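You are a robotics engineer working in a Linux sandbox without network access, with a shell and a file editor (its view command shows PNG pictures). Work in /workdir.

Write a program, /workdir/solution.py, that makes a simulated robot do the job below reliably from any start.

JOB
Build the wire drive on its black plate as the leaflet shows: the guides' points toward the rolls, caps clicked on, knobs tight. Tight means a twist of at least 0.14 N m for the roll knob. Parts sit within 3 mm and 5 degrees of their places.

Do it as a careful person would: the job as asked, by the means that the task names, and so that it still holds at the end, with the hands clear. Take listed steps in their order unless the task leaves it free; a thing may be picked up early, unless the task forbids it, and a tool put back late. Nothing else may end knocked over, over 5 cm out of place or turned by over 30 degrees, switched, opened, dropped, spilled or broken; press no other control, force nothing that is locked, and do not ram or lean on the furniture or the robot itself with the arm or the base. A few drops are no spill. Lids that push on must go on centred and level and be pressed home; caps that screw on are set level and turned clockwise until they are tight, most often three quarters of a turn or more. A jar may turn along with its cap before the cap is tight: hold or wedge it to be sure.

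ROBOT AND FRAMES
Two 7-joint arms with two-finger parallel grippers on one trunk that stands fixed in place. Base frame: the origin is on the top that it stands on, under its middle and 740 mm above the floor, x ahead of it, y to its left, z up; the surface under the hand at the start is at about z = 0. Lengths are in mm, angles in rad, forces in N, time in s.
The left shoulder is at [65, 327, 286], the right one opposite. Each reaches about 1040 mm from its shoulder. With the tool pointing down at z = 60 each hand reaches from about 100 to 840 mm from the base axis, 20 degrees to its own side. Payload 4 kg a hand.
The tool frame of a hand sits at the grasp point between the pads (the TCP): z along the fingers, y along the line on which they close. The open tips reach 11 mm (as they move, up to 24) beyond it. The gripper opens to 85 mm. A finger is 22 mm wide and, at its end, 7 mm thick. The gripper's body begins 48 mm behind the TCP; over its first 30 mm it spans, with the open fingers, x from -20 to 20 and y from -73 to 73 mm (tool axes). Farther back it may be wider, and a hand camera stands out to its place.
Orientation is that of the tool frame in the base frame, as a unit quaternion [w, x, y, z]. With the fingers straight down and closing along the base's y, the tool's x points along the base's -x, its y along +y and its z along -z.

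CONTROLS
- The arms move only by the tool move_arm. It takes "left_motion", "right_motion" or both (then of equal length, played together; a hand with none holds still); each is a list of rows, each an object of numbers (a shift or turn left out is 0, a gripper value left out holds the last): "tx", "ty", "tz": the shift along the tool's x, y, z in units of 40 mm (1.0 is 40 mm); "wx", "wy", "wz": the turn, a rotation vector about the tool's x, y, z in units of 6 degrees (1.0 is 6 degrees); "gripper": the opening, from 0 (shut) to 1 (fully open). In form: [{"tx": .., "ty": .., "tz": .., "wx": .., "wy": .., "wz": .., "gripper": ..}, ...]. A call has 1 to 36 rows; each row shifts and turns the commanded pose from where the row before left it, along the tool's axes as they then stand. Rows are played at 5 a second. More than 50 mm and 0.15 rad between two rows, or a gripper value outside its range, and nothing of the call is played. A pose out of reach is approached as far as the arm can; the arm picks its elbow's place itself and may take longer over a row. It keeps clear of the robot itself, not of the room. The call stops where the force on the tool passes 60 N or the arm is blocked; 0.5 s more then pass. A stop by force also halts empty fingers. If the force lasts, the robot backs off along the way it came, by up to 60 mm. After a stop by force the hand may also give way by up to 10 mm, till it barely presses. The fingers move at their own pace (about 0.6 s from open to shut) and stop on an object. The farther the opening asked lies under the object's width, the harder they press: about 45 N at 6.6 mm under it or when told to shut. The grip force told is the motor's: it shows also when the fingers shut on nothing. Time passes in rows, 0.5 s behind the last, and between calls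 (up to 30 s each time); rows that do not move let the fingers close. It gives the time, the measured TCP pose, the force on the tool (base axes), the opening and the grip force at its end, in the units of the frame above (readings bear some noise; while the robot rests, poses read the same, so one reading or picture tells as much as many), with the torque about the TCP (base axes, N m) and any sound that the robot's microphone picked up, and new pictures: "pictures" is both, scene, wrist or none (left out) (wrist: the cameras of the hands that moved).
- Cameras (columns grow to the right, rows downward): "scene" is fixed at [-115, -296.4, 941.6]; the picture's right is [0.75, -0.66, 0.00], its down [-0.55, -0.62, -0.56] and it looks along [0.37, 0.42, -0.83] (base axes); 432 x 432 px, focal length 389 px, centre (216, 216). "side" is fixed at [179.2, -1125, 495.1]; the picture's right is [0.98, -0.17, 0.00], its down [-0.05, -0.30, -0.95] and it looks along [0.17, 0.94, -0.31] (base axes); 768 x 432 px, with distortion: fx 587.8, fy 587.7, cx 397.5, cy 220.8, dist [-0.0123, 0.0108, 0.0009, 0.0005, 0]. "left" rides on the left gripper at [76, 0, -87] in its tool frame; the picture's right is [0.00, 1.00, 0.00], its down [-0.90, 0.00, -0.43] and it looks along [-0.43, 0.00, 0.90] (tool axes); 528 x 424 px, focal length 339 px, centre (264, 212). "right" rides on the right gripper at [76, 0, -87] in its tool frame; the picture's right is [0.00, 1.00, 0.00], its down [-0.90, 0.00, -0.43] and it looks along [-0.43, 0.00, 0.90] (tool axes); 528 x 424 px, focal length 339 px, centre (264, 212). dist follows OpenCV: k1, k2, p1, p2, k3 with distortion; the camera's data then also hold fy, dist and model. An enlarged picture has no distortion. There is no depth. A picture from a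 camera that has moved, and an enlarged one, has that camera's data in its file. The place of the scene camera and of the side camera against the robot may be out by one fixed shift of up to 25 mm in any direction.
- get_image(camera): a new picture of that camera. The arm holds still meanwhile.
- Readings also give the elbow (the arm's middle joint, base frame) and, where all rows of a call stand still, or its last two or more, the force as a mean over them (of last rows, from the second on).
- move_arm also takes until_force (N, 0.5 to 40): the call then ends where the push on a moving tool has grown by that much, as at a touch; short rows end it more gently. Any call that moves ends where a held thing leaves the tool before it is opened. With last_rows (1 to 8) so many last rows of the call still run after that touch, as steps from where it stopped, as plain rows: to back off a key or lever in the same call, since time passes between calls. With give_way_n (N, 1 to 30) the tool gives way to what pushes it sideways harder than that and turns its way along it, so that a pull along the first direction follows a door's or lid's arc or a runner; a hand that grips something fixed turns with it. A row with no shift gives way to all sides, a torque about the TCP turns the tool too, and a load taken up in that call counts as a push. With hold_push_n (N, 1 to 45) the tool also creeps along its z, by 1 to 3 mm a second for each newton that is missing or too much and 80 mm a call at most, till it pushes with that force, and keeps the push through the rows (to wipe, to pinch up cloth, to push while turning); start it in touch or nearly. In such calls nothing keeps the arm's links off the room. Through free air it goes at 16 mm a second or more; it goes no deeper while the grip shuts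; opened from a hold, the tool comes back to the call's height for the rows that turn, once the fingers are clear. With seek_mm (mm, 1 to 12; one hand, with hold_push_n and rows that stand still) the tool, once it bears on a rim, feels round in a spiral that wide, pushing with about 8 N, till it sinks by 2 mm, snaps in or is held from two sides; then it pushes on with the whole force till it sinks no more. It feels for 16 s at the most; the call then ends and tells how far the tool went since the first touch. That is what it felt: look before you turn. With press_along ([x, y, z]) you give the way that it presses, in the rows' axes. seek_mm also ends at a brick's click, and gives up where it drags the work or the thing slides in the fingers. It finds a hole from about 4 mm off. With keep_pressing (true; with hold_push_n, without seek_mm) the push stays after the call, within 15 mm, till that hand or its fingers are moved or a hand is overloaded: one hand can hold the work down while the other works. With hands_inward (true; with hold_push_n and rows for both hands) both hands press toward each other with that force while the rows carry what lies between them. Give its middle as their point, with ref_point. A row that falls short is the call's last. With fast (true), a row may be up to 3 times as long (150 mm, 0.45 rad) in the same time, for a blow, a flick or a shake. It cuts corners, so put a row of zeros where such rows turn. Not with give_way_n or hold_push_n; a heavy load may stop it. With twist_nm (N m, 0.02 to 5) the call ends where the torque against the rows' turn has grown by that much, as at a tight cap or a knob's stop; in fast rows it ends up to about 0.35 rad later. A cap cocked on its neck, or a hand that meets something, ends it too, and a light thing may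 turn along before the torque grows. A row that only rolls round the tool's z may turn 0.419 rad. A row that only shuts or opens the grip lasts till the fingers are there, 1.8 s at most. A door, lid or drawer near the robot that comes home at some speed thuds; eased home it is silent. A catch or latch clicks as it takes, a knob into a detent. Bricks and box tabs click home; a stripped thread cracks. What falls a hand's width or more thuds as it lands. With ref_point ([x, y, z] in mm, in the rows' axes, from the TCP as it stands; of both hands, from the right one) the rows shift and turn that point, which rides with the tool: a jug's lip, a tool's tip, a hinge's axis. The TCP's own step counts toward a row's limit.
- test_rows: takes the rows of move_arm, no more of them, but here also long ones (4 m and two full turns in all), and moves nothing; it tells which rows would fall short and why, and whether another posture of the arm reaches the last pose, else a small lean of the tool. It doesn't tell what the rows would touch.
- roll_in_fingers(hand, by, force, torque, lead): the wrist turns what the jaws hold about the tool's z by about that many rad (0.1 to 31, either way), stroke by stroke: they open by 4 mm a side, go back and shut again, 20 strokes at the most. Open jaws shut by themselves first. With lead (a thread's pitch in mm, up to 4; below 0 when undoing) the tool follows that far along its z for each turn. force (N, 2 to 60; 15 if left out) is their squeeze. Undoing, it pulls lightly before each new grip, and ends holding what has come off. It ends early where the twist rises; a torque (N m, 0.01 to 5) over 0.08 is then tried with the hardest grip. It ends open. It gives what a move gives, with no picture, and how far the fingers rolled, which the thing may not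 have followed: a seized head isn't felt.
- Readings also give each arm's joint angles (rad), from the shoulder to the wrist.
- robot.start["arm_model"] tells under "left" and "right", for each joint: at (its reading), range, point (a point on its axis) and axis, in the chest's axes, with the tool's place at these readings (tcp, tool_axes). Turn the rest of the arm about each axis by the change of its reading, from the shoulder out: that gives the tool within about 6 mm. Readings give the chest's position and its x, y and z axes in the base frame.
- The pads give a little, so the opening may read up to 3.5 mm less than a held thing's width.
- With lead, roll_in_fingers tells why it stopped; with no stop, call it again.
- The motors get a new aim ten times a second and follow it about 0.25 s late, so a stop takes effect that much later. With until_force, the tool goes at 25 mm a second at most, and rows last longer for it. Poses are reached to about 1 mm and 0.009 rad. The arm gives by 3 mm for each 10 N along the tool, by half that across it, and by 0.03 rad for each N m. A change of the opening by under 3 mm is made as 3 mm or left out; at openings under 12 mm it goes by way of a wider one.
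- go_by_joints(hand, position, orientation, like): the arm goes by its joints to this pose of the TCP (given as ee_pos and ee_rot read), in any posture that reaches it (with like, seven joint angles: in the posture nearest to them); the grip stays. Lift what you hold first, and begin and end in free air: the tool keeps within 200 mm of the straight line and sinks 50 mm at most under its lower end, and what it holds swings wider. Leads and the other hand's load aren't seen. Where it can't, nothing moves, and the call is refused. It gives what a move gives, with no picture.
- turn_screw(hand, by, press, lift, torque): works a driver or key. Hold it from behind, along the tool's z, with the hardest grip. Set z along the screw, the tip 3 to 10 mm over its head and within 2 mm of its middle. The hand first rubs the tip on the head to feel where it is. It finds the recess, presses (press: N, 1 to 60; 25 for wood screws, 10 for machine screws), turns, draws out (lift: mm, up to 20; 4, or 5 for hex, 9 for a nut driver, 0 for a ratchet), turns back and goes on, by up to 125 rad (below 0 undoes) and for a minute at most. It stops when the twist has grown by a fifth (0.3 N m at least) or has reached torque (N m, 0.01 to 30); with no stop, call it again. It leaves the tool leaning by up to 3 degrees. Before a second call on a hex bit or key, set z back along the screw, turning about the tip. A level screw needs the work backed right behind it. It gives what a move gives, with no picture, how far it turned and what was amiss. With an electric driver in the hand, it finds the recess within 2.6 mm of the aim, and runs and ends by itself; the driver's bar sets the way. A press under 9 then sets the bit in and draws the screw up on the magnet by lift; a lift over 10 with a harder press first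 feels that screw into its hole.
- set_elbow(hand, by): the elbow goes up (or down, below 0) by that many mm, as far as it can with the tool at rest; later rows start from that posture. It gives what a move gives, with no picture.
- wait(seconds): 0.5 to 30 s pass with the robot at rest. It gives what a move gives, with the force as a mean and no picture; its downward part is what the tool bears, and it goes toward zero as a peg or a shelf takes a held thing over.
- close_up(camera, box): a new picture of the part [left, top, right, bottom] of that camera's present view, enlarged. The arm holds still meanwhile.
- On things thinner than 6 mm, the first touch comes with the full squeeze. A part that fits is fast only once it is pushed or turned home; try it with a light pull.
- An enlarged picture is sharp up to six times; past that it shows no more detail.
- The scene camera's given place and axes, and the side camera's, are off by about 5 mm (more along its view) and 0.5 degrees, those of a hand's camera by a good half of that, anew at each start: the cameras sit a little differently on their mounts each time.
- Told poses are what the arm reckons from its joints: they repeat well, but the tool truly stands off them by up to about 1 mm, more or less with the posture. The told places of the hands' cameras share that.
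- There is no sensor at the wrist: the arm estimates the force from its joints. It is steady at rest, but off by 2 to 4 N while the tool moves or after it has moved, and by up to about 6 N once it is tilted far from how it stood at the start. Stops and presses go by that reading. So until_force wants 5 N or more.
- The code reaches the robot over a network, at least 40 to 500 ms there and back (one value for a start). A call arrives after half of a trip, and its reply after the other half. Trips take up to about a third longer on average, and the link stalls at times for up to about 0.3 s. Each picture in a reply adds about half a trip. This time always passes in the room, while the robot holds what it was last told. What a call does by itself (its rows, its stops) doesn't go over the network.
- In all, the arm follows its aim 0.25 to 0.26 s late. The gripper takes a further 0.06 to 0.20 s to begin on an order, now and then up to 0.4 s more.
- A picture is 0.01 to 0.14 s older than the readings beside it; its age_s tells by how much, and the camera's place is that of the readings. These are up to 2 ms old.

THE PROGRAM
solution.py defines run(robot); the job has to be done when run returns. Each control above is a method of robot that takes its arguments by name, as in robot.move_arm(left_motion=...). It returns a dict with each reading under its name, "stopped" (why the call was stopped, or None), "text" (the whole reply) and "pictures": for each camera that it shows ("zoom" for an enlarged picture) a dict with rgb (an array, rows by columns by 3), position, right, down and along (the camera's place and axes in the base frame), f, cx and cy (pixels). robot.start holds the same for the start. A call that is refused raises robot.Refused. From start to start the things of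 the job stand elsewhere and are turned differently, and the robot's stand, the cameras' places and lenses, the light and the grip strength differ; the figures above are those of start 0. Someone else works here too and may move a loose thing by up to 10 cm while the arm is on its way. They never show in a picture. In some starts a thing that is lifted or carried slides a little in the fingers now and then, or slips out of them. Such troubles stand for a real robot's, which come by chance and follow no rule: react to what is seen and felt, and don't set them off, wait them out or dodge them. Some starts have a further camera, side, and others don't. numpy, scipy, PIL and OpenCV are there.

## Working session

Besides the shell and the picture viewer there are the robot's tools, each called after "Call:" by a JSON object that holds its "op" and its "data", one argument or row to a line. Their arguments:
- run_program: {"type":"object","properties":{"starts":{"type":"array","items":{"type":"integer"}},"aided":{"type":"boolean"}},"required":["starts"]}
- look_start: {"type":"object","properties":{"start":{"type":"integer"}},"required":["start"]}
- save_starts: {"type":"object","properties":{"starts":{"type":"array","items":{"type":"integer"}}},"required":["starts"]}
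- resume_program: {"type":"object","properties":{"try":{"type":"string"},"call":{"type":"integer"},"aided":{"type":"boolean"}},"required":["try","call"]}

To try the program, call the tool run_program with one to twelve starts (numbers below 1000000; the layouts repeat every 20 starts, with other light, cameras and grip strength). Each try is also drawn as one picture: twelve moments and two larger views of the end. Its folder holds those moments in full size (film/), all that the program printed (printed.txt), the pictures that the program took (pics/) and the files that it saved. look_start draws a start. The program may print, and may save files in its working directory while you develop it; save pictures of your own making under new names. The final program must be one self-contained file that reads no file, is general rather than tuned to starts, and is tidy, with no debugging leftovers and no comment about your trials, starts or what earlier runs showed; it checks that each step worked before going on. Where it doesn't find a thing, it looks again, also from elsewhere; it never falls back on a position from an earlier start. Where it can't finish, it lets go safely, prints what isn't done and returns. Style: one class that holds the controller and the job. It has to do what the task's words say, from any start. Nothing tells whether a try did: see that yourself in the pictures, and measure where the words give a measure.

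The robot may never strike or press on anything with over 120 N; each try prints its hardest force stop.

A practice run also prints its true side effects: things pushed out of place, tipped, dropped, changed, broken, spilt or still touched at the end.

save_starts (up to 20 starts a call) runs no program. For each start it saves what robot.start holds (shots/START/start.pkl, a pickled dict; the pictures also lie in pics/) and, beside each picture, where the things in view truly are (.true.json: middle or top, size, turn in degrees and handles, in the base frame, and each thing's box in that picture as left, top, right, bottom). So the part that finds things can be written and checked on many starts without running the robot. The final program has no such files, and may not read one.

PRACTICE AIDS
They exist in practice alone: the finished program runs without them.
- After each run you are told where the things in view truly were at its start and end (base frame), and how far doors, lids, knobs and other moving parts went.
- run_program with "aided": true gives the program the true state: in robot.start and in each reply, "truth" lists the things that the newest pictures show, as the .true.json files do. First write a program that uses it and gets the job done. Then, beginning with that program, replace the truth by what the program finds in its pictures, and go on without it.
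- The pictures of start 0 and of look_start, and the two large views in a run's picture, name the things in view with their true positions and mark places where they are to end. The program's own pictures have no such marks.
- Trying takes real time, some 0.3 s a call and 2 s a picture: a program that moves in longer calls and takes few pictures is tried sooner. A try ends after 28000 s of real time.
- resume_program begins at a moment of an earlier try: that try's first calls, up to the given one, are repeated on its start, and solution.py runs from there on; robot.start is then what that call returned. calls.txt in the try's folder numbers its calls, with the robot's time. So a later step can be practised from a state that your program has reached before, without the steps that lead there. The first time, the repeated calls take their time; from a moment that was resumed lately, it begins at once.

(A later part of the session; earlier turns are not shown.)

```bash
cd /workdir; wc -l src/*.py; cat src/a_head.py; cat dev/build.sh
```

```text
  333 src/a_head.py
  560 src/b_vision.py
  720 src/c_job.py
 1613 total
"""Builds the wire drive on its plate, in the order of the leaflet.

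The hand cameras find the plate, the leaflet and the loose parts. Each part is
looked at closely, gripped, measured again in the fingers above its place and
pushed home. Lengths are in mm and angles in degrees unless noted.
"""
import itertools
from collections import Counter, namedtuple
from contextlib import suppress
from functools import partial
from types import SimpleNamespace

import cv2
import numpy as np
from scipy import ndimage
from scipy.linalg import null_space
from scipy.spatial import ConvexHull
from scipy.spatial.transform import Rotation

# ------------------------------------------------------------------ the kit

# body: the upright cylinders (radius, top) that make up a part's outline;
# reach: the radius it takes up on the table; width: what the fingers close on
# (for a guide, across its flat sides); tips: the fingertips' height over its foot,
# as a rule and where room is short; period: the turn after which it fits again,
# 0 if it fits at any.
Kind = namedtuple("Kind", "colour body reach width tips period")
KINDS = {
    "drive gear": Kind("brass", ((26.5, 10), (11, 24)), 27, 21.8, (12.5, 16), 90),
    "roll gear": Kind("grey", ((20.5, 10), (11, 24)), 21, 21.8, (12.5, 16), 0),
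    "plain roll": Kind("orange", ((20, 13),), 20, 40, (3.5, 5.5), 0),
    "grooved roll": Kind("green", ((20, 13),), 20, 40, (3.5, 3.5), 0),
    "inlet guide": Kind("blue", ((10, 42),), 26, 16, (27, 34), 360),
    "middle guide": Kind("white", ((7.7, 42),), 20, 12, (27, 34), 180),
    "outlet guide": Kind("red", ((10, 42),), 26, 16, (27, 34), 360),
    "cap": Kind("yellow", ((13.5, 15),), 14, 27, (4, 6), 0),
    "knob": Kind("grey", ((14, 3), (12.5, 28)), 14, 25, (17, 20), 0),
}
BORES = {"roll gear": 6.8, "plain roll": 11.8, "grooved roll": 11.8, "cap": 4.3, "knob": 3.3}  # their radii
SQUARE = ((5.75, -5.75), (5.75, 5.75), (-5.75, 5.75), (-5.75, -5.75))  # the drive gear's bore
# A guide is a block with brass cones along its x, 17 mm over its foot: (x, radius) at each cone's two ends.
POINT_AND_SOCKET = (((9, 3.25), (14, 3.25)), ((16, 3), (25, 1.1)), ((-9, 6), (-19, 6)))
TWO_POINTS = (((7, 3), (12, 3)), ((12, 3), (19, 1.1)), ((-7, 3), (-12, 3)), ((-12, 3), (-19, 1.1)))
GUIDES = {"inlet guide": POINT_AND_SOCKET, "middle guide": TWO_POINTS, "outlet guide": POINT_AND_SOCKET}
THREAD, PITCH = 5.5, 1.0  # how far a knob is screwed down, and how far for each turn
TIGHT = 0.22              # N m; the job asks for 0.14 at least

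# The plate's frame: origin in the middle of its top, x along the arrow, y toward
# the motor. A place gives the part's foot when it is home, the height at which
# it first meets the plate, and for a guide the way that its point faces.
Place = namedtuple("Place", "name kind foot entry facing")
PLATE_TOP = 50.0
FRONT, BACK, WIRE, SHAFT = -2.45, 38.5, 18.0, -33.8
PLACES = (
    Place("drive gear", "drive gear", (0, SHAFT, 0), 33, 0),
    Place("front left gear", "roll gear", (-35, FRONT, 0), 36, 0),
    Place("front right gear", "roll gear", (35, FRONT, 0), 36, 0),
    Place("back left gear", "roll gear", (-35, BACK, 0), 33, 0),
    Place("back right gear", "roll gear", (35, BACK, 0), 33, 0),
    Place("left plain roll", "plain roll", (-35, BACK, 10), 24, 0),
    Place("right plain roll", "plain roll", (35, BACK, 10), 24, 0),
    Place("left grooved roll", "grooved roll", (-35, FRONT, 10), 24, 0),
    Place("right grooved roll", "grooved roll", (35, FRONT, 10), 24, 0),
    Place("inlet guide", "inlet guide", (-74.9, WIRE, 0), 14, 0),
    Place("middle guide", "middle guide", (0, WIRE, 0), 14, 0),
    Place("outlet guide", "outlet guide", (74.9, WIRE, 0), 14, 180),
    Place("left cap", "cap", (-35, BACK, 24), 33, 0),
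    Place("right cap", "cap", (35, BACK, 24), 33, 0),
    Place("drive gear's cap", "cap", (0, SHAFT, 24), 33, 0),
    Place("left knob", "knob", (-35, FRONT, 24), 36, 0),
    Place("right knob", "knob", (35, FRONT, 24), 36, 0),
)
ARROW = ((80.1, -51.9), (65.75, -45.75), (65.75, -50.35), (39.9, -50.35),
         (39.9, -53.45), (65.75, -53.45), (65.75, -58.05))
HOUSING = ((-101, -71, -50), (101, 71, 0.5))
MOTOR = (15.5, -22.0, 117.0)     # a cylinder along y: its radius, the z of its axis, the y of its end
LEAFLET = (210.0, 139.0, 266.0)  # half its width; how far back and up its top edge is

# ---------------------------------------------------------------- the robot

SIDES = {"left": 1, "right": -1}
SHOULDER = {hand: np.array([60.0, 330.0 * side, 285.7]) for hand, side in SIDES.items()}
UPPER_ARM, FOREARM, WRIST_TO_TCP = 421.0, 314.0, 309.5
# The robot's own feet and a parked upper arm over each shoulder, as upright cylinders (x, y, radius, top).
ROBOT_POSTS = ((60, 330, 58, 760), (60, -330, 58, 760), (0, 0, 50, 330), (52, 0, 32, 105))
# Rounds of spots (x, y on a hand's own side, yaw) from above which the table is searched.
SCANS = (((300, 450, 180), (520, 380, 135), (400, 0, 90), (250, 130, 90)),
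         ((150, 520, 150), (450, 500, 100), (560, 200, 200), (330, 200, 220), (120, 100, 30)))
HOVER = 70.0  # a hand looks at a part from this far above its grip
LEANS = (0, 12, 22, 30, 38, -12, -22, -30, -38, 46, -46)  # the leans at which a hand may grip
STEEPEST = (-50.0, 70.0)  # a part is put down by a hand that leans no more than this
UPRIGHT = 6.0  # a part is fitted by a hand that leans no more than this
HIGH = 345.0  # at this height a hand is clear of everything on the table
UP = np.array([0.0, 0.0, 1.0])

# A hand's pose: the TCP, the turn about the vertical (unwrapped, so that it tells
# the wrist's winding) and the lean about the line on which the fingers close.
Pose = namedtuple("Pose", "at yaw lean")

# How a part rests on the table, in the frame of its yaw: its tilt about y, its twist
# about its own axis, and where its foot is.
Rest = namedtuple("Rest", "tilt twist foot")
STANDING = Rest(0.0, 0.0, np.zeros(3))

# A way to take a part: how good it is, the hand and its pose, the width that the
# fingers close on and their opening before that.
Grip = namedtuple("Grip", "merit part hand pose width opening")

# A part in the fingers: its foot in the tool's frame, the hand's lean at which it
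# stands upright, its yaw less the hand's, and the opening that it keeps.
Hold = namedtuple("Hold", "name foot lean twist width")


def turned(axis, degrees):
    """The matrix of a turn about x, y or z."""
    c, s = np.cos(np.radians(degrees)), np.sin(np.radians(degrees))
    return np.array({"x": [[1, 0, 0], [0, c, -s], [0, s, c]],
                     "y": [[c, 0, s], [0, 1, 0], [-s, 0, c]],
                     "z": [[c, -s, 0], [s, c, 0], [0, 0, 1]]}[axis], float)


def tool_axes(yaw, lean):
    """The axes of a hand that points down; its camera is on the side that faces away from the yaw."""
    return turned("z", yaw) @ turned("y", lean + 180)


def wrapped(degrees, period=360):
    return (degrees + period / 2) % period - period / 2


def heading(vector):
    return np.degrees(np.arctan2(vector[1], vector[0]))


def unit(vectors):
    return vectors / (np.linalg.norm(vectors, axis=-1, keepdims=True) + 1e-12)


def tip_reach(opening):
    """How far the fingertips stand beyond the TCP."""
    return 24.0 - 13.0 * ((opening - 10.0) / 75.0) ** 2


def finger_balls(opening, side):
    """Balls (x, y, z, radius) that fill one finger, in the tool's frame."""
    y, z = opening / 2, tip_reach(opening)
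    balls = [(x, y + 3.8, z - d, 3.8) for x in (-7.2, 0, 7.2) for d in (3.8, 12, 22, 33)]
    balls += [(x, y + 8, z - d, 5.5) for x in (-3, 3) for d in (12, 22, 32)]
    balls += [(0, y + 16, z - 52, 18), (0, 53, -66, 20), (0, 20, -70, 22)]
    return np.array(balls, float) * [1, side, 1, 1]


def hand_balls(opening):
    """Balls that fill the whole hand with its cameras, up to the wrist."""
    body = [(0, 0, z, 46) for z in range(-120, -340, -40)]
    body += [(84, 0, -102, 26), (55, 0, -116, 18), (-44, 0, -116, 30),
             (58, -28, -164, 28), (58, 28, -164, 28)]
    return np.vstack([finger_balls(opening, 1), finger_balls(opening, -1), body])


def finger_solids(opening):
    """The corners of boxes that cover both fingers, in the tool's frame."""
    y, z = opening / 2, tip_reach(opening)
    boxes = [box_corners((-11.5, y, z - 40), (11.5, y + 8.5, z + 0.5)),
             box_corners((-9, y + 4, z - 50), (9, y + 15, z - 5)),
             box_corners((-14, y + 2, z - 64), (14, y + 26, z - 42)),
             np.vstack([box_corners((-18, y + 1, z - 62), (18, y + 28, z - 52)),
                        box_corners((-18, min(y, 4), -80), (18, 72, -66))])]
    return [box * [1, side, 1] for box in boxes for side in (1, -1)]


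def box_corners(low, high):
    return np.array(list(itertools.product(*zip(low, high))), float)


def cylinder_corners(foot, radius, top):
    angles = np.linspace(0, 2 * np.pi, 16, endpoint=False)
    return foot + np.array([(radius * np.cos(a), radius * np.sin(a), z) for a in angles for z in (0, top)])


def placed(frame, points):
    """Points of an upright frame (x, y, z, yaw) in the base frame."""
    return np.asarray(points, float) @ turned("z", frame[3]).T + frame[:3]


def new_part(name, spot, error, yaw=None):
    """A part on the table; its yaw is None until it has been measured."""
    return SimpleNamespace(name=name, votes=Counter({name: 0.1}), spot=spot, error=error, yaw=yaw, rest=STANDING)


def on_axis(part, height):
    """The point of a part's own axis at this height over its foot."""
    return placed(np.r_[part.spot, part.yaw or 0], part.rest.foot + height * turned("y", part.rest.tilt)[:, 2])


def attitude(part, yaw):
    """A part's tilt and twist as a hand at this yaw has them."""
    turn = 0 if part.yaw is None else part.yaw - yaw
    axis = turned("z", turn) @ turned("y", part.rest.tilt)[:, 2]
    return heading(axis[[2, 0]]), part.rest.twist + turn


def fallen_rests(name):
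    """The ways in which a guide can lie: on a flat side, on its head, or propped up by its brass."""
    half = KINDS[name].width / 2
    profile = [(side * (half + 1), z) for side in (-1, 1) for z in (-21, 21)]
    profile += [(x, side * radius - 4) for _, (x, radius) in GUIDES[name] for side in (-1, 1)]
    ways = [(90, 90, half), (90, 270, half)]
    ways += [(heading([-z, x]), 0, -offset) for x, z, offset in ConvexHull(profile).equations if z > -0.999]
    return [Rest(tilt, twist, height * UP - 21 * turned("y", tilt)[:, 2]) for tilt, twist, height in ways]


def leaning_rest(name, tilt):
    """How a round part rests at this tilt, with its middle over its spot."""
    body, axes = KINDS[name].body, turned("y", tilt)
    lowest = min((cylinder_corners(np.zeros(3), *cylinder) @ axes[2]).min() for cylinder in body)
    return Rest(tilt, 0.0, np.array([-body[-1][1] / 2 * axes[0, 2], 0, -lowest]))


def raised(pose, by):
    return pose._replace(at=pose.at + by * UP)


def wrist_of(hand, pose):
    """The middle of the wrist, from the shoulder."""
    return pose.at - WRIST_TO_TCP * tool_axes(pose.yaw, pose.lean)[:, 2] - SHOULDER[hand]


def ease(hand, pose):
    """How far a pose lies within the ranges of the elbow (mm), the shoulder and the wrist (half degrees)."""
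    wrist = wrist_of(hand, pose)
    span, winding = np.linalg.norm(wrist), SIDES[hand] * (pose.yaw - heading(wrist))
    droop = np.arccos(np.clip((span ** 2 + FOREARM ** 2 - UPPER_ARM ** 2) / (2 * span * FOREARM), -1, 1))
    forearm = turned("z", heading(wrist)) @ turned("y", np.degrees(droop - np.arcsin(wrist[2] / span)))[:, 0]
    bend = np.degrees(np.arccos(np.clip(forearm @ tool_axes(pose.yaw, pose.lean)[:, 2], -1, 1)))
    turns = min(108 + SIDES[hand] * heading(wrist), winding - 25, 335 - winding, 114 - bend)
    return min(span - 255, 720 - span, 2 * turns)


def yaws_for(hand, point, step, first=0.0):
    """The yaws, step apart, that a wrist over this point can be wound to."""
    middle = heading(point - SHOULDER[hand]) + 180 * SIDES[hand]
    return [yaw for yaw in first % step + np.arange(-720, 720, step) if abs(yaw - middle) < 175]


def in_steps(poses):
    """The poses after the first, with as many between them as the rows' limits ask for."""
    path = []
    for a, b in zip(poses, poses[1:]):
        size = max(np.linalg.norm(b.at - a.at) / 40, np.hypot(b.yaw - a.yaw, b.lean - a.lean) / 7.5)
        count = int(np.ceil(size - 1e-3))
        path += [Pose(*(p + (q - p) * (k + 1) / count for p, q in zip(a, b))) for k in range(count)]
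    return path or [poses[-1]]


def in_between(poses):
    """The poses, with two more between each pair."""
    return [Pose(*(p + (q - p) * k / 3 for p, q in zip(a, b))) for a, b in zip(poses, poses[1:]) for k in (1, 2, 3)]


def lifted(hand, pose, height):
    """The pose raised to at least this height, away from the other arm and drawn in to stay within reach."""
    pose = raised(pose, max(0.0, height - pose.at[2]))
    apart = (pose.at - SHOULDER[hand] * [1, -1, 1]) * [1, 1, 0]
    pose = pose._replace(at=pose.at + max(0.55 * pose.at[2] - np.linalg.norm(apart), 0) * unit(apart))
    wrist = wrist_of(hand, pose)
    excess = np.hypot(*wrist[:2]) - np.sqrt(max(722 ** 2 - wrist[2] ** 2, 0))
    return pose._replace(at=pose.at - max(excess, 0) * unit(wrist * [1, 1, 0]))


def route(hand, start, goal, height):
    """A way up to this height, round the shoulder and down to the goal."""
    ends = []
    for pose in (start, goal):
        wrist = wrist_of(hand, lifted(hand, pose, height))
        ends.append(np.array([np.hypot(*wrist[:2]), heading(wrist), wrist[2], pose.yaw, pose.lean]))
    change = abs(ends[1] - ends[0])
    sweep = np.radians(change[1]) * max(ends[0][0], ends[1][0])
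    count = int(max(np.linalg.norm([change[0], sweep, change[2]]) / 38, np.hypot(*change[3:]) / 7.4)) + 2
    crossing = []
    for radius, azimuth, z, yaw, lean in np.linspace(*ends, count):
        wrist = SHOULDER[hand] + turned("z", azimuth) @ [radius, 0, z]
        crossing.append(Pose(wrist + WRIST_TO_TCP * tool_axes(yaw, lean)[:, 2], yaw, lean))
    return in_steps([start, *crossing, goal])


def routes(hand, start, goal):
    """Ways to the goal, the plainest first: round the shoulder or straight, then with less lean on the way."""
    heights, least = (0, 130, 165, 210, 270, HIGH), min(ease(hand, start), ease(hand, goal), 0) - 5
    yield from (route(hand, start, goal, height) for height in heights[:-1])
    for share, height in itertools.product((1, 0.5, 0), heights):
        up, down = (lifted(hand, pose, height) for pose in (start, goal))
        first, last = (lifted(hand, pose._replace(lean=share * pose.lean), height) for pose in (start, goal))
        for crossing in ([], route(hand, first, last, height)):
            path = in_steps([start, up, first, *crossing, last, down, goal])
            if min(ease(hand, pose) for pose in path) > least:
                yield path
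    yield route(hand, start, goal, HIGH)


def grip_pose(tips, width, yaw, lean):
    """The hand's pose with its fingertips closed on this point; leaning, it uses the lower corner of its pads."""
    aside = -np.clip(lean / 3, -5, 5)
    tips = tips + (max(2 - tips[2], 0) + (11 - abs(aside)) * abs(np.sin(np.radians(lean)))) * UP
    return Pose(tips - tool_axes(yaw, lean) @ [aside, 0, tip_reach(width)], yaw, lean)


def held_corners(hold, margin=0.0):
    """The corners of a cylinder round the held part, in the tool's frame."""
    kind = KINDS[hold.name]
    corners = cylinder_corners(-margin * UP, kind.reach + margin, kind.body[-1][1] + 2 * margin)
    return corners @ tool_axes(0, hold.lean) + hold.foot


def carry_pose(hold, foot, yaw):
    """The hand's pose, at this yaw, that has the held part upright on this spot."""
    return Pose(foot - tool_axes(yaw, hold.lean) @ hold.foot, yaw, hold.lean)


def landing_pose(hold, spot, yaw):
    """The hand's pose that has the held part as nearly upright as it can, and it or the hand just on the table."""
    lean, balls = np.clip(hold.lean, *STEEPEST), hand_balls(hold.width)
    part, centres = (points @ tool_axes(yaw, lean).T for points in (held_corners(hold), balls[:, :3]))
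    return Pose(spot - [*part.mean(0)[:2], min(*part[:, 2], *(centres[:, 2] - balls[:, 3]))], yaw, lean)


def much_the_same(pose, other):
    near = np.linalg.norm(other.at - pose.at) < 30
    return near and abs(other.yaw - pose.yaw) < 40 and abs(other.lean - pose.lean) < 15


def best_of(grips):
    return max(filter(None, grips), key=lambda grip: grip.merit, default=None)
#!/bin/bash
# dev/build.sh [final | extra-file]
cd /workdir
cat src/a_head.py src/b_vision.py src/c_job.py > solution.py
if [ "$1" != final ]; then cat dev/harness.py $1 >> solution.py; fi
python3 -m py_compile solution.py && wc -l solution.py
```

```bash
cd /workdir; sed -n 1,420p src/c_job.py
```

```text
# ------------------------------------------------------------------ the job

class WireDriveBuilder:
    """The robot, what is known of the table, and the steps of the job.

    A step that fails raises RuntimeError with the reason.
    """

    def __init__(self, robot):
        self.robot = robot
        self.reading = robot.start
        self.plate = self.leaflet = None  # frames (x, y, z, yaw)
        self.loose = []                   # the parts seen on the table
        self.duds = []                    # the spots where a closer look found no part
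        self.sought = None                # the kind that has gone astray, and may lie any way up
        self.barred = []                  # (hand, pose) where taking a part or putting it down has failed
        self.built = []                   # the places that are filled
        self.hand = None                  # the hand at work; the other one is parked
        self.hold = None
        self.unsettled = None             # the place on which a part may have been left, not home
        self.sounds = ""                  # what was heard while the latest part went in
        self.mount = {hand: np.zeros(6) for hand in SIDES}
        self.camera = {}                  # each hand camera's axes in the tool's frame
        self.lever = {}                   # and its place from the TCP, in its own axes
        for hand in SIDES:
            picture, (at, axes) = robot.start["pictures"][hand], self.tool(hand)
            self.camera[hand] = axes.T @ camera_axes(picture)
            self.lever[hand] = (picture["position"] - at) @ camera_axes(picture)

    # ---- readings

    def tool(self, hand=None):
        """The TCP and the tool's axes."""
        at, rotation = (self.reading[f"{hand or self.hand}_ee_{key}"] for key in ("pos", "rot"))
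        return np.array(at, float), Rotation.from_quat(np.roll(rotation, -1)).as_matrix()

    def pose(self):
        """The working hand's pose; the last joint tells how its yaw is wound."""
        at, axes = self.tool()
        yaw = heading(axes[:, 1]) - 90
        pose = Pose(at, yaw, heading((turned("z", -yaw) @ -axes[:, 2])[[2, 0]]))
        winding = 180 - np.degrees(self.reading[self.hand + "_joint angles"][6])
        wound = heading(wrist_of(self.hand, pose)) + SIDES[self.hand] * winding
        return pose._replace(yaw=wound + wrapped(yaw - wound))

    def opening(self):
        return self.reading[self.hand + "_width"]

    # ---- room to move

    def fittings(self):
        """What stands on the plate, as upright cylinders (foot, radius, height): parts, bare shafts and sockets."""
        for place in PLACES:
            foot, body = placed(self.plate, place.foot), KINDS[place.kind].body
            if place in self.built:
                yield from ((foot, *cylinder) for cylinder in body)
            elif place.foot[2] == 0:
                yield foot, body[0][0] + 3 if place.kind in GUIDES else 6, place.entry

    def distances(self, points, skip=None):
        """How far each point is from the nearest thing on the table."""
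        things = list(self.fittings())
        for part in self.loose:
            kind = KINDS[part.name]
            bulk = 23 if part.name in GUIDES else 2 * kind.reach if part.rest.tilt else 0
            if part is not skip:
                things += [(part.spot, *cylinder) for cylinder in (*kind.body, (kind.reach, bulk))]
        posts = np.array([*ROBOT_POSTS, *((x, y, radius, z + top) for (x, y, z), radius, top in things)])
        aside = [np.hypot(points[:, :1] - posts[:, 0], points[:, 1:2] - posts[:, 1]) - posts[:, 2]]
        above = [points[:, 2:] - posts[:, 3]]
        local = (points - self.plate[:3]) @ turned("z", self.plate[3])
        aside.append((abs(local) - HOUSING[1])[:, :2].max(1, keepdims=True))
        above.append(local[:, 2:] - HOUSING[1][2])
        radius, level, end = MOTOR
        aside.append(abs(local[:, 1:2]) - end + 60 * (local[:, 1:2] < 0))
        above.append(np.hypot(local[:, :1], np.maximum(local[:, 2:] - level, 0)) - radius)
        half, back, top = LEAFLET
        x, y, z = ((points - self.leaflet[:3]) @ turned("z", self.leaflet[3])).T[..., None]
        aside.append(np.maximum(abs(x) - half, y - 1.45 * back) - 3)
        above.append(np.maximum((z * back - y * top) / np.hypot(back, top), z - top) - 3)
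        aside, above = np.hstack(aside), np.hstack(above)
        outside = np.hypot(np.maximum(aside, 0), np.maximum(above, 0))
        return (outside + np.minimum(np.maximum(aside, above), 0)).min(1)

    def room(self, poses, opening, skip=None, laden=False):
        """The least gap that the hand, and if laden its part, leaves at any of these poses."""
        balls = hand_balls(opening)
        if laden:
            reach = KINDS[self.hold.name].reach
            up = tool_axes(0, self.hold.lean)[2]
            rim = cylinder_corners(np.zeros(3), reach - 5, 0)[::2] @ tool_axes(0, self.hold.lean)
            balls = np.vstack([balls, np.c_[self.hold.foot + rim + 5 * up, np.full(len(rim), 5)]])
        centres = np.vstack([pose.at + balls[:, :3] @ tool_axes(pose.yaw, pose.lean).T for pose in poses])
        behind_leaflet = self.leaflet[0] + 1.6 * LEAFLET[1] - centres[:, 0]
        gaps = np.min([self.distances(centres, skip), centres[:, 2] + 12, behind_leaflet], axis=0)
        return (gaps - np.tile(balls[:, 3], len(poses))).min()

    def slack(self, hand, pose):
        """How easily a hand gets down to this pose; below zero if it can't, or has failed there before."""
        if any(hand == failed and much_the_same(pose, other) for failed, other in self.barred):
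            return -1.0
        return min(ease(hand, pose), ease(hand, raised(pose, HOVER)))

    # ---- moving

    def rows(self, path):
        """The rows of move_arm that lead along a path from where the hand is."""
        at, axes = self.tool()
        rows = []
        for pose in path:
            goal = tool_axes(pose.yaw, pose.lean)
            step = np.r_[(pose.at - at) @ axes / 40, Rotation.from_matrix(axes.T @ goal).as_rotvec(degrees=True) / 6]
            rows.append(dict(zip(("tx", "ty", "tz", "wx", "wy", "wz"), step.tolist())))
            at, axes = pose.at, goal
        return rows

    def play(self, rows, **options):
        self.reading = self.robot.move_arm(**{self.hand + "_motion": rows}, **options)
        self.sounds += self.reading.get("heard") or ""

    def follow(self, path, **options):
        """Plays a path and lets the arm settle; tells whether it got to the end."""
        for first in range(0, len(path), 34):
            self.play(self.rows(path[first:first + 34]) + [{"tz": 0}] * 2, **options)
            if self.reading["stopped"] or "out of reach" in self.reading["text"]:
                break
        return bool(path) and not self.reading["stopped"] and np.linalg.norm(self.tool()[0] - path[-1].at) < 8

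    def glide(self, goal, **options):
        return self.follow(in_steps([self.pose(), goal]), **options)

    def creep(self, pose, start, end):
        """Goes in short rows from one height over a pose to another; tells whether nothing was in the way."""
        count = min(int(abs(end - start) / 0.8), 34)
        return self.follow([raised(pose, z) for z in np.linspace(start, end, count + 1)[1:]], until_force=5)

    def set_opening(self, width):
        self.play([{"gripper": float(np.clip(width / 85, 0, 1))}])

    def swing(self, goal):
        """Goes by the joints, high over the table, and arrives with the elbow up; tells whether there was a way."""
        if self.pose().at[2] < HIGH - 20:
            self.glide(lifted(self.hand, self.pose(), HIGH))
        goal, side = lifted(self.hand, goal, HIGH), SIDES[self.hand]
        azimuth = heading(wrist_of(self.hand, goal))
        like = np.radians([-side * azimuth, 10, 0, 95, 0, 75, 180 - side * (goal.yaw - azimuth)])
        orientation = np.roll(Rotation.from_matrix(tool_axes(goal.yaw, goal.lean)).as_quat(), 1)
        try:
            self.reading = self.robot.go_by_joints(hand=self.hand, position=goal.at.tolist(),
                                                   orientation=orientation.tolist(), like=like.tolist())
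        except self.robot.Refused:
            return self.leaflet is not None and self.follow(self.way_to(goal))
        return True

    def way_to(self, goal):
        """The plainest route to the goal that keeps well clear of things, else the clearest; empty if none is clear."""
        start = self.pose()
        room = partial(self.room, opening=self.opening(), laden=self.hold is not None)
        wanted = min(15, room([start]) - 1, room([goal]) - 1)
        best, most = [], min(wanted, 0) - 2
        for path in routes(self.hand, start, goal):
            gap = room(in_between([start, *path]))
            if gap > most:
                best, most = path, gap
            if gap >= wanted:
                break
        return best

    def travel(self, goal):
        """Takes the hand through free air to the goal; tells whether it got there."""
        across = turned("z", heading(wrist_of(self.hand, self.pose())))[:, 1]
        if self.pose().at[2] > HIGH - 20:
            self.swing(goal)
        elif abs(across @ (self.reading[self.hand + "_elbow"] - SHOULDER[self.hand])) > 90:
            self.reading = self.robot.set_elbow(hand=self.hand, by=200)
        way = self.way_to(goal)
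        if self.follow(way):
            return True
        if way and self.reading["stopped"]:
            return False
        self.swing(goal)
        return self.follow(self.way_to(goal))

    def park(self):
        return self.swing(Pose(np.array([250.0, 540.0 * SIDES[self.hand], HIGH]), 180.0 * SIDES[self.hand], 0.0))

    def use(self, hand):
        if hand != self.hand and not self.park():
            raise RuntimeError(f"the {self.hand} hand can't get out of the way")
        self.hand = hand

    # ---- looking

    def view_of(self, picture):
        """A picture with its camera's corrected place and a mask of the fingers."""
        at, tool = self.tool()
        axes = camera_axes(picture)
        view = SimpleNamespace(rgb=picture["rgb"], origin=at + axes @ self.lever[self.hand], axes=axes,
                               f=picture["f"], centre=np.array([picture["cx"], picture["cy"]], float))
        view = remounted(view, self.mount[self.hand])
        view.fingers = shadow_of(view, *(solid @ tool.T + at for solid in finger_solids(self.opening() - 1.5)))
        return view

    def look(self):
        """A picture of the hand's camera; what it shows goes into the list of loose parts."""
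        view = self.view_of(self.robot.get_image(camera=self.hand)["pictures"][self.hand])
        view.fingers = grown(view.fingers, 2 if self.mount[self.hand].any() else 14)
        if self.hold:
            at, axes = self.tool()
            view.fingers |= shadow_of(view, held_corners(self.hold, 3) @ axes.T + at)
        view.colours = colour_masks(view)
        if self.leaflet is not None:
            self.take_stock(view)
        return view

    def zoom(self, view, point, span):
        """An enlarged picture, about span mm high, round this point of the present view."""
        size = np.array(view.rgb.shape[1::-1], float)
        half = size / np.clip(size[1] / (span * scale_at(view, point)), 1.2, 6) / 2
        middle = np.clip(project(view, point), half, size - half)
        box = np.r_[middle - half, middle + half].tolist()
        return self.view_of(self.robot.close_up(camera=self.hand, box=box)["pictures"]["zoom"])

    def view_pose(self, point, distance, yaw, lean):
        """The hand's pose that has this point straight ahead of its camera."""
        ahead = self.camera[self.hand] @ (self.lever[self.hand] + [0, 0, distance])
        return Pose(point - tool_axes(yaw, lean) @ ahead, yaw, lean)

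    def hidden_in(self, view):
        """Mask of the pixels in which the work, the leaflet or the robot hides the table."""
        half, back, top = LEAFLET
        radius, level, end = MOTOR
        motor = cylinder_corners(np.array([0, level, 0]), radius, end)[:, [0, 2, 1]]
        leaflet = [(x, y, z) for x in (-half, half) for y, z in ((0, 0), (back, top), (1.4 * back, 0))]
        solids = [placed(self.plate, box_corners(*HOUSING) * 1.02), placed(self.plate, motor),
                  placed(self.leaflet, leaflet)]
        for place in self.built:
            kind = KINDS[place.kind]
            solids.append(cylinder_corners(placed(self.plate, place.foot), kind.reach, kind.body[-1][1]))
        for x, y, radius, top in ROBOT_POSTS:
            solids.append(cylinder_corners(np.array([x, y, 0]), radius, min(top, view.origin[2] - 40)))
        hidden = view.fingers | grown(shadow_of(view, *solids), 2)
        hidden[[0, -1]] = hidden[:, [0, -1]] = True
        return hidden

    def take_stock(self, view):
        """Drops from the list the parts that a view shows to be gone, and adds those that it shows."""
        view.hidden = self.hidden_in(view)
        for part in list(self.loose):
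            outline = outline_of(view, part.name, part.spot)
            if outline.any() and not view.hidden[outline].any():
                zone = grown(outline, min(part.error * scale_at(view, part.spot), 30))
                if (view.hidden | ~view.colours.table)[zone].sum() < 0.2 * outline.sum():
                    self.forget(part)
        for name, foot, score in loose_parts(view, self.sought):
            misled = score < 0.75 and any(np.linalg.norm(foot - spot) < 25 for spot in self.duds)
            if misled or not (-70 < foot[0] < 760 and abs(foot[1]) < 720):
                continue
            error = 0.012 * np.linalg.norm(foot - view.origin) / score ** 3
            part = next((p for p in self.loose if np.linalg.norm(p.spot - foot) < 28), None)
            if part is None:
                part = new_part(name, foot, error)
                self.loose.append(part)
            elif error < part.error or np.linalg.norm(part.spot - foot) > error + part.error + 4:
                part.spot, part.error = foot, error
            part.votes[name] += 1 / error
            part.name = part.votes.most_common(1)[0][0]

    def forget(self, part):
        """Drops a part from the list, with whatever else is listed on its spot."""
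        self.loose = [other for other in self.loose if np.linalg.norm(other.spot - part.spot) > 20]

    def note(self, part):
        self.forget(part)
        self.loose.append(part)

    def scan(self, x, y, yaw):
        """A picture from high above this spot."""
        self.swing(self.view_pose(np.array([x, y, 0.0]), 460, yaw, 25))
        self.play([{"gripper": 1}] * 2)
        return self.look()

    def survey(self):
        """Finds the plate, the leaflet and the parts, and learns how the cameras sit."""
        for self.hand in SIDES:
            self.glide(raised(self.pose(), 70))
            self.park()
        views = {hand: [] for hand in SIDES}
        for spots in SCANS:
            for hand, side in reversed(SIDES.items()):
                self.use(hand)
                views[hand] += [self.scan(x, side * y, side * yaw) for x, y, yaw in spots]
            self.plate = find_plate(sum(views.values(), []))
            if self.plate is not None:
                break
        else:
            raise RuntimeError("the plate is nowhere to be seen")
        self.leaflet = find_leaflet(sum(views.values(), []), self.plate)
        for hand in SIDES:
            self.use(hand)
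            self.calibrate()
        self.loose = []
        for hand in SIDES:
            for view in views[hand]:
                self.take_stock(remounted(view, self.mount[hand]))

    def circle_plate(self):
        """Pictures of the plate from all sides."""
        views = []
        for yaw in yaws_for(self.hand, self.plate[:3], 90, self.plate[3] + 45)[::SIDES[self.hand]]:
            aside = 40 if len(views) % 2 else -40
            pose = Pose(self.plate[:3] + turned("z", yaw) @ [12, aside, 160], yaw, 0.0)
            if ease(self.hand, pose) > 0 and self.travel(pose):
                self.reading = self.robot.wait(seconds=0.5)
                views.append(self.look())
        if len(views) < 2:
            raise RuntimeError(f"the {self.hand} hand can't get round the plate")
        return views

    def calibrate(self):
        """Sees the plate from all sides, which tells its place apart from the camera's mount."""
        views = self.circle_plate()
        spread = [10, 10, 0, 5, 0, 0, 3, 3, 3, 0.01, 0.01, 0.01]
        state, share = fit_edges(views, plate_edges, self.plate, spread, (9, 6, 4, 2.5, 1.5, 1), 0.2)
        if share < 0.45:
            raise RuntimeError("the plate doesn't look as it should")
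        self.plate, self.mount[self.hand] = state[:4], state[6:]

    # ---- picking up

    def in_sight(self, part, hand, pose):
        """Whether nothing stands between a part and the camera of a hand at this pose."""
        eye = pose.at + tool_axes(pose.yaw, pose.lean) @ self.camera[hand] @ self.lever[hand]
        rim = part.spot + KINDS[part.name].reach * unit((eye - part.spot) * [1, 1, 0])
        return self.distances(np.linspace(rim, eye, 16)[1:8], part).min() > 0

    def grip_at(self, part, hand, yaw, lean):
        """The grip on a part from this side, or None; where room is short, it opens less and takes it higher up."""
        kind, (tilt, twist), options = KINDS[part.name], attitude(part, yaw), []
        width, heights = kind.width + 2 * (part.name in GUIDES and abs(wrapped(twist, 180)) > 45), kind.tips
        if part.rest.tilt and part.name not in GUIDES:
            radius, top = max(kind.body, key=lambda cylinder: cylinder[0] ** 2 * cylinder[1])
            width, heights = 2 * radius, [top / 2 - 6] * 2
        for tips, play in zip(heights, (10, 5)):
            pose = grip_pose(on_axis(part, tips + 6) - 6 * UP, width, yaw, lean)
            slack = self.slack(hand, pose)
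            if slack < 0:
                break
            room = self.room([raised(pose, z) for z in (0, 15, 35, HOVER)], width + play, part)
            merit = 7 * min(room, 2.5) + min(room, 9) + min(slack, 60) / 15 - 1.2 * (10 - play) - part.error / 10
            merit -= np.linalg.norm(wrist_of(hand, pose)[:2]) / 400 + 8 * (lean != 0) + 3 * (lean < 0) + abs(lean) / 5
            merit -= min(abs(yaw - self.pose().yaw), 60) / 60 if hand == self.hand else 1
            merit -= abs(wrapped(lean - tilt) - np.clip(wrapped(lean - tilt), *STEEPEST))
            merit -= 4 * (part.yaw is None and not self.in_sight(part, hand, raised(pose, HOVER)))
            if room > -2:
                options.append(Grip(merit, part, hand, pose, width, width + play))
            if room > 2.5:
                break
        return best_of(options)

    def grip_on(self, part, hands=SIDES):
        """The best grip on a part, or None; the hand leans only where it has to."""
        step, first, best = 15, 0, None
        if part.name in GUIDES and part.yaw is not None:
            step, first = 180 if part.rest.tilt else 90, part.yaw
        elif part.rest.tilt % 180:
            step, first = 180, part.yaw
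        for lean in LEANS:
            best = best_of([best] + [self.grip_at(part, hand, yaw, lean) for hand in hands
                                     for yaw in yaws_for(hand, part.spot, step, first)])
            if best and best.merit > 19:
                break
        return best

    def inspect(self, part):
        """Measures the part under the hand; tells whether there is one."""
        part.error = max(part.error, 15)
        view = self.look()
        close = self.zoom(view, part.spot + KINDS[part.name].body[-1][1] / 2 * UP, 2 * KINDS[part.name].reach + 22)
        found = identify(close, part.name, part.spot)
        self.forget(part)
        if found is None:
            self.duds.append(part.spot)
            return False
        part.name, pose, part.rest = found
        part.spot, part.yaw = np.r_[pose[:2], part.spot[2]], pose[3]
        part.votes, part.error = Counter({part.name: 10}), 0.5
        self.note(part)
        return True

    def best_grip(self, name):
        """The best grip on a part of this kind: on the plate, on the table, or one that may have been misnamed."""
        named = [part for part in self.loose if part.name == name]
        alike = [part for part in self.loose if part.yaw is None and KINDS[part.name].colour == KINDS[name].colour]
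        in_the_way = [part for part in named if part.spot[2] > PLATE_TOP / 2]
        return next(filter(None, (best_of(map(self.grip_on, parts)) for parts in (in_the_way, named, alike))), None)

    def approach(self, grip):
        """Brings the open hand over the part."""
        self.use(grip.hand)
        if abs(self.opening() - grip.opening) > 3:
            self.set_opening(grip.opening)
        if not self.travel(raised(grip.pose, HOVER)):
            self.barred.append((grip.hand, grip.pose))
            raise RuntimeError(f"the {grip.hand} hand can't get to the {grip.part.name} that way")

    def pick(self, name, plan):
        """Takes a part of this kind after a close look; if that is in vain, the next look is from another side."""
        self.approach(plan)
        part = plan.part
        if not self.inspect(part):
            self.barred.append((plan.hand, plan.pose))
            raise RuntimeError(f"the {name} isn't where it was seen")
        if part.name != name:
            raise RuntimeError(f"what was taken for a {name} is a {part.name}")
        grip = (not part.rest.tilt and self.grip_on(part, [self.hand])) or self.grip_on(part)
        if grip is None:
            self.barred.append((plan.hand, plan.pose))
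```

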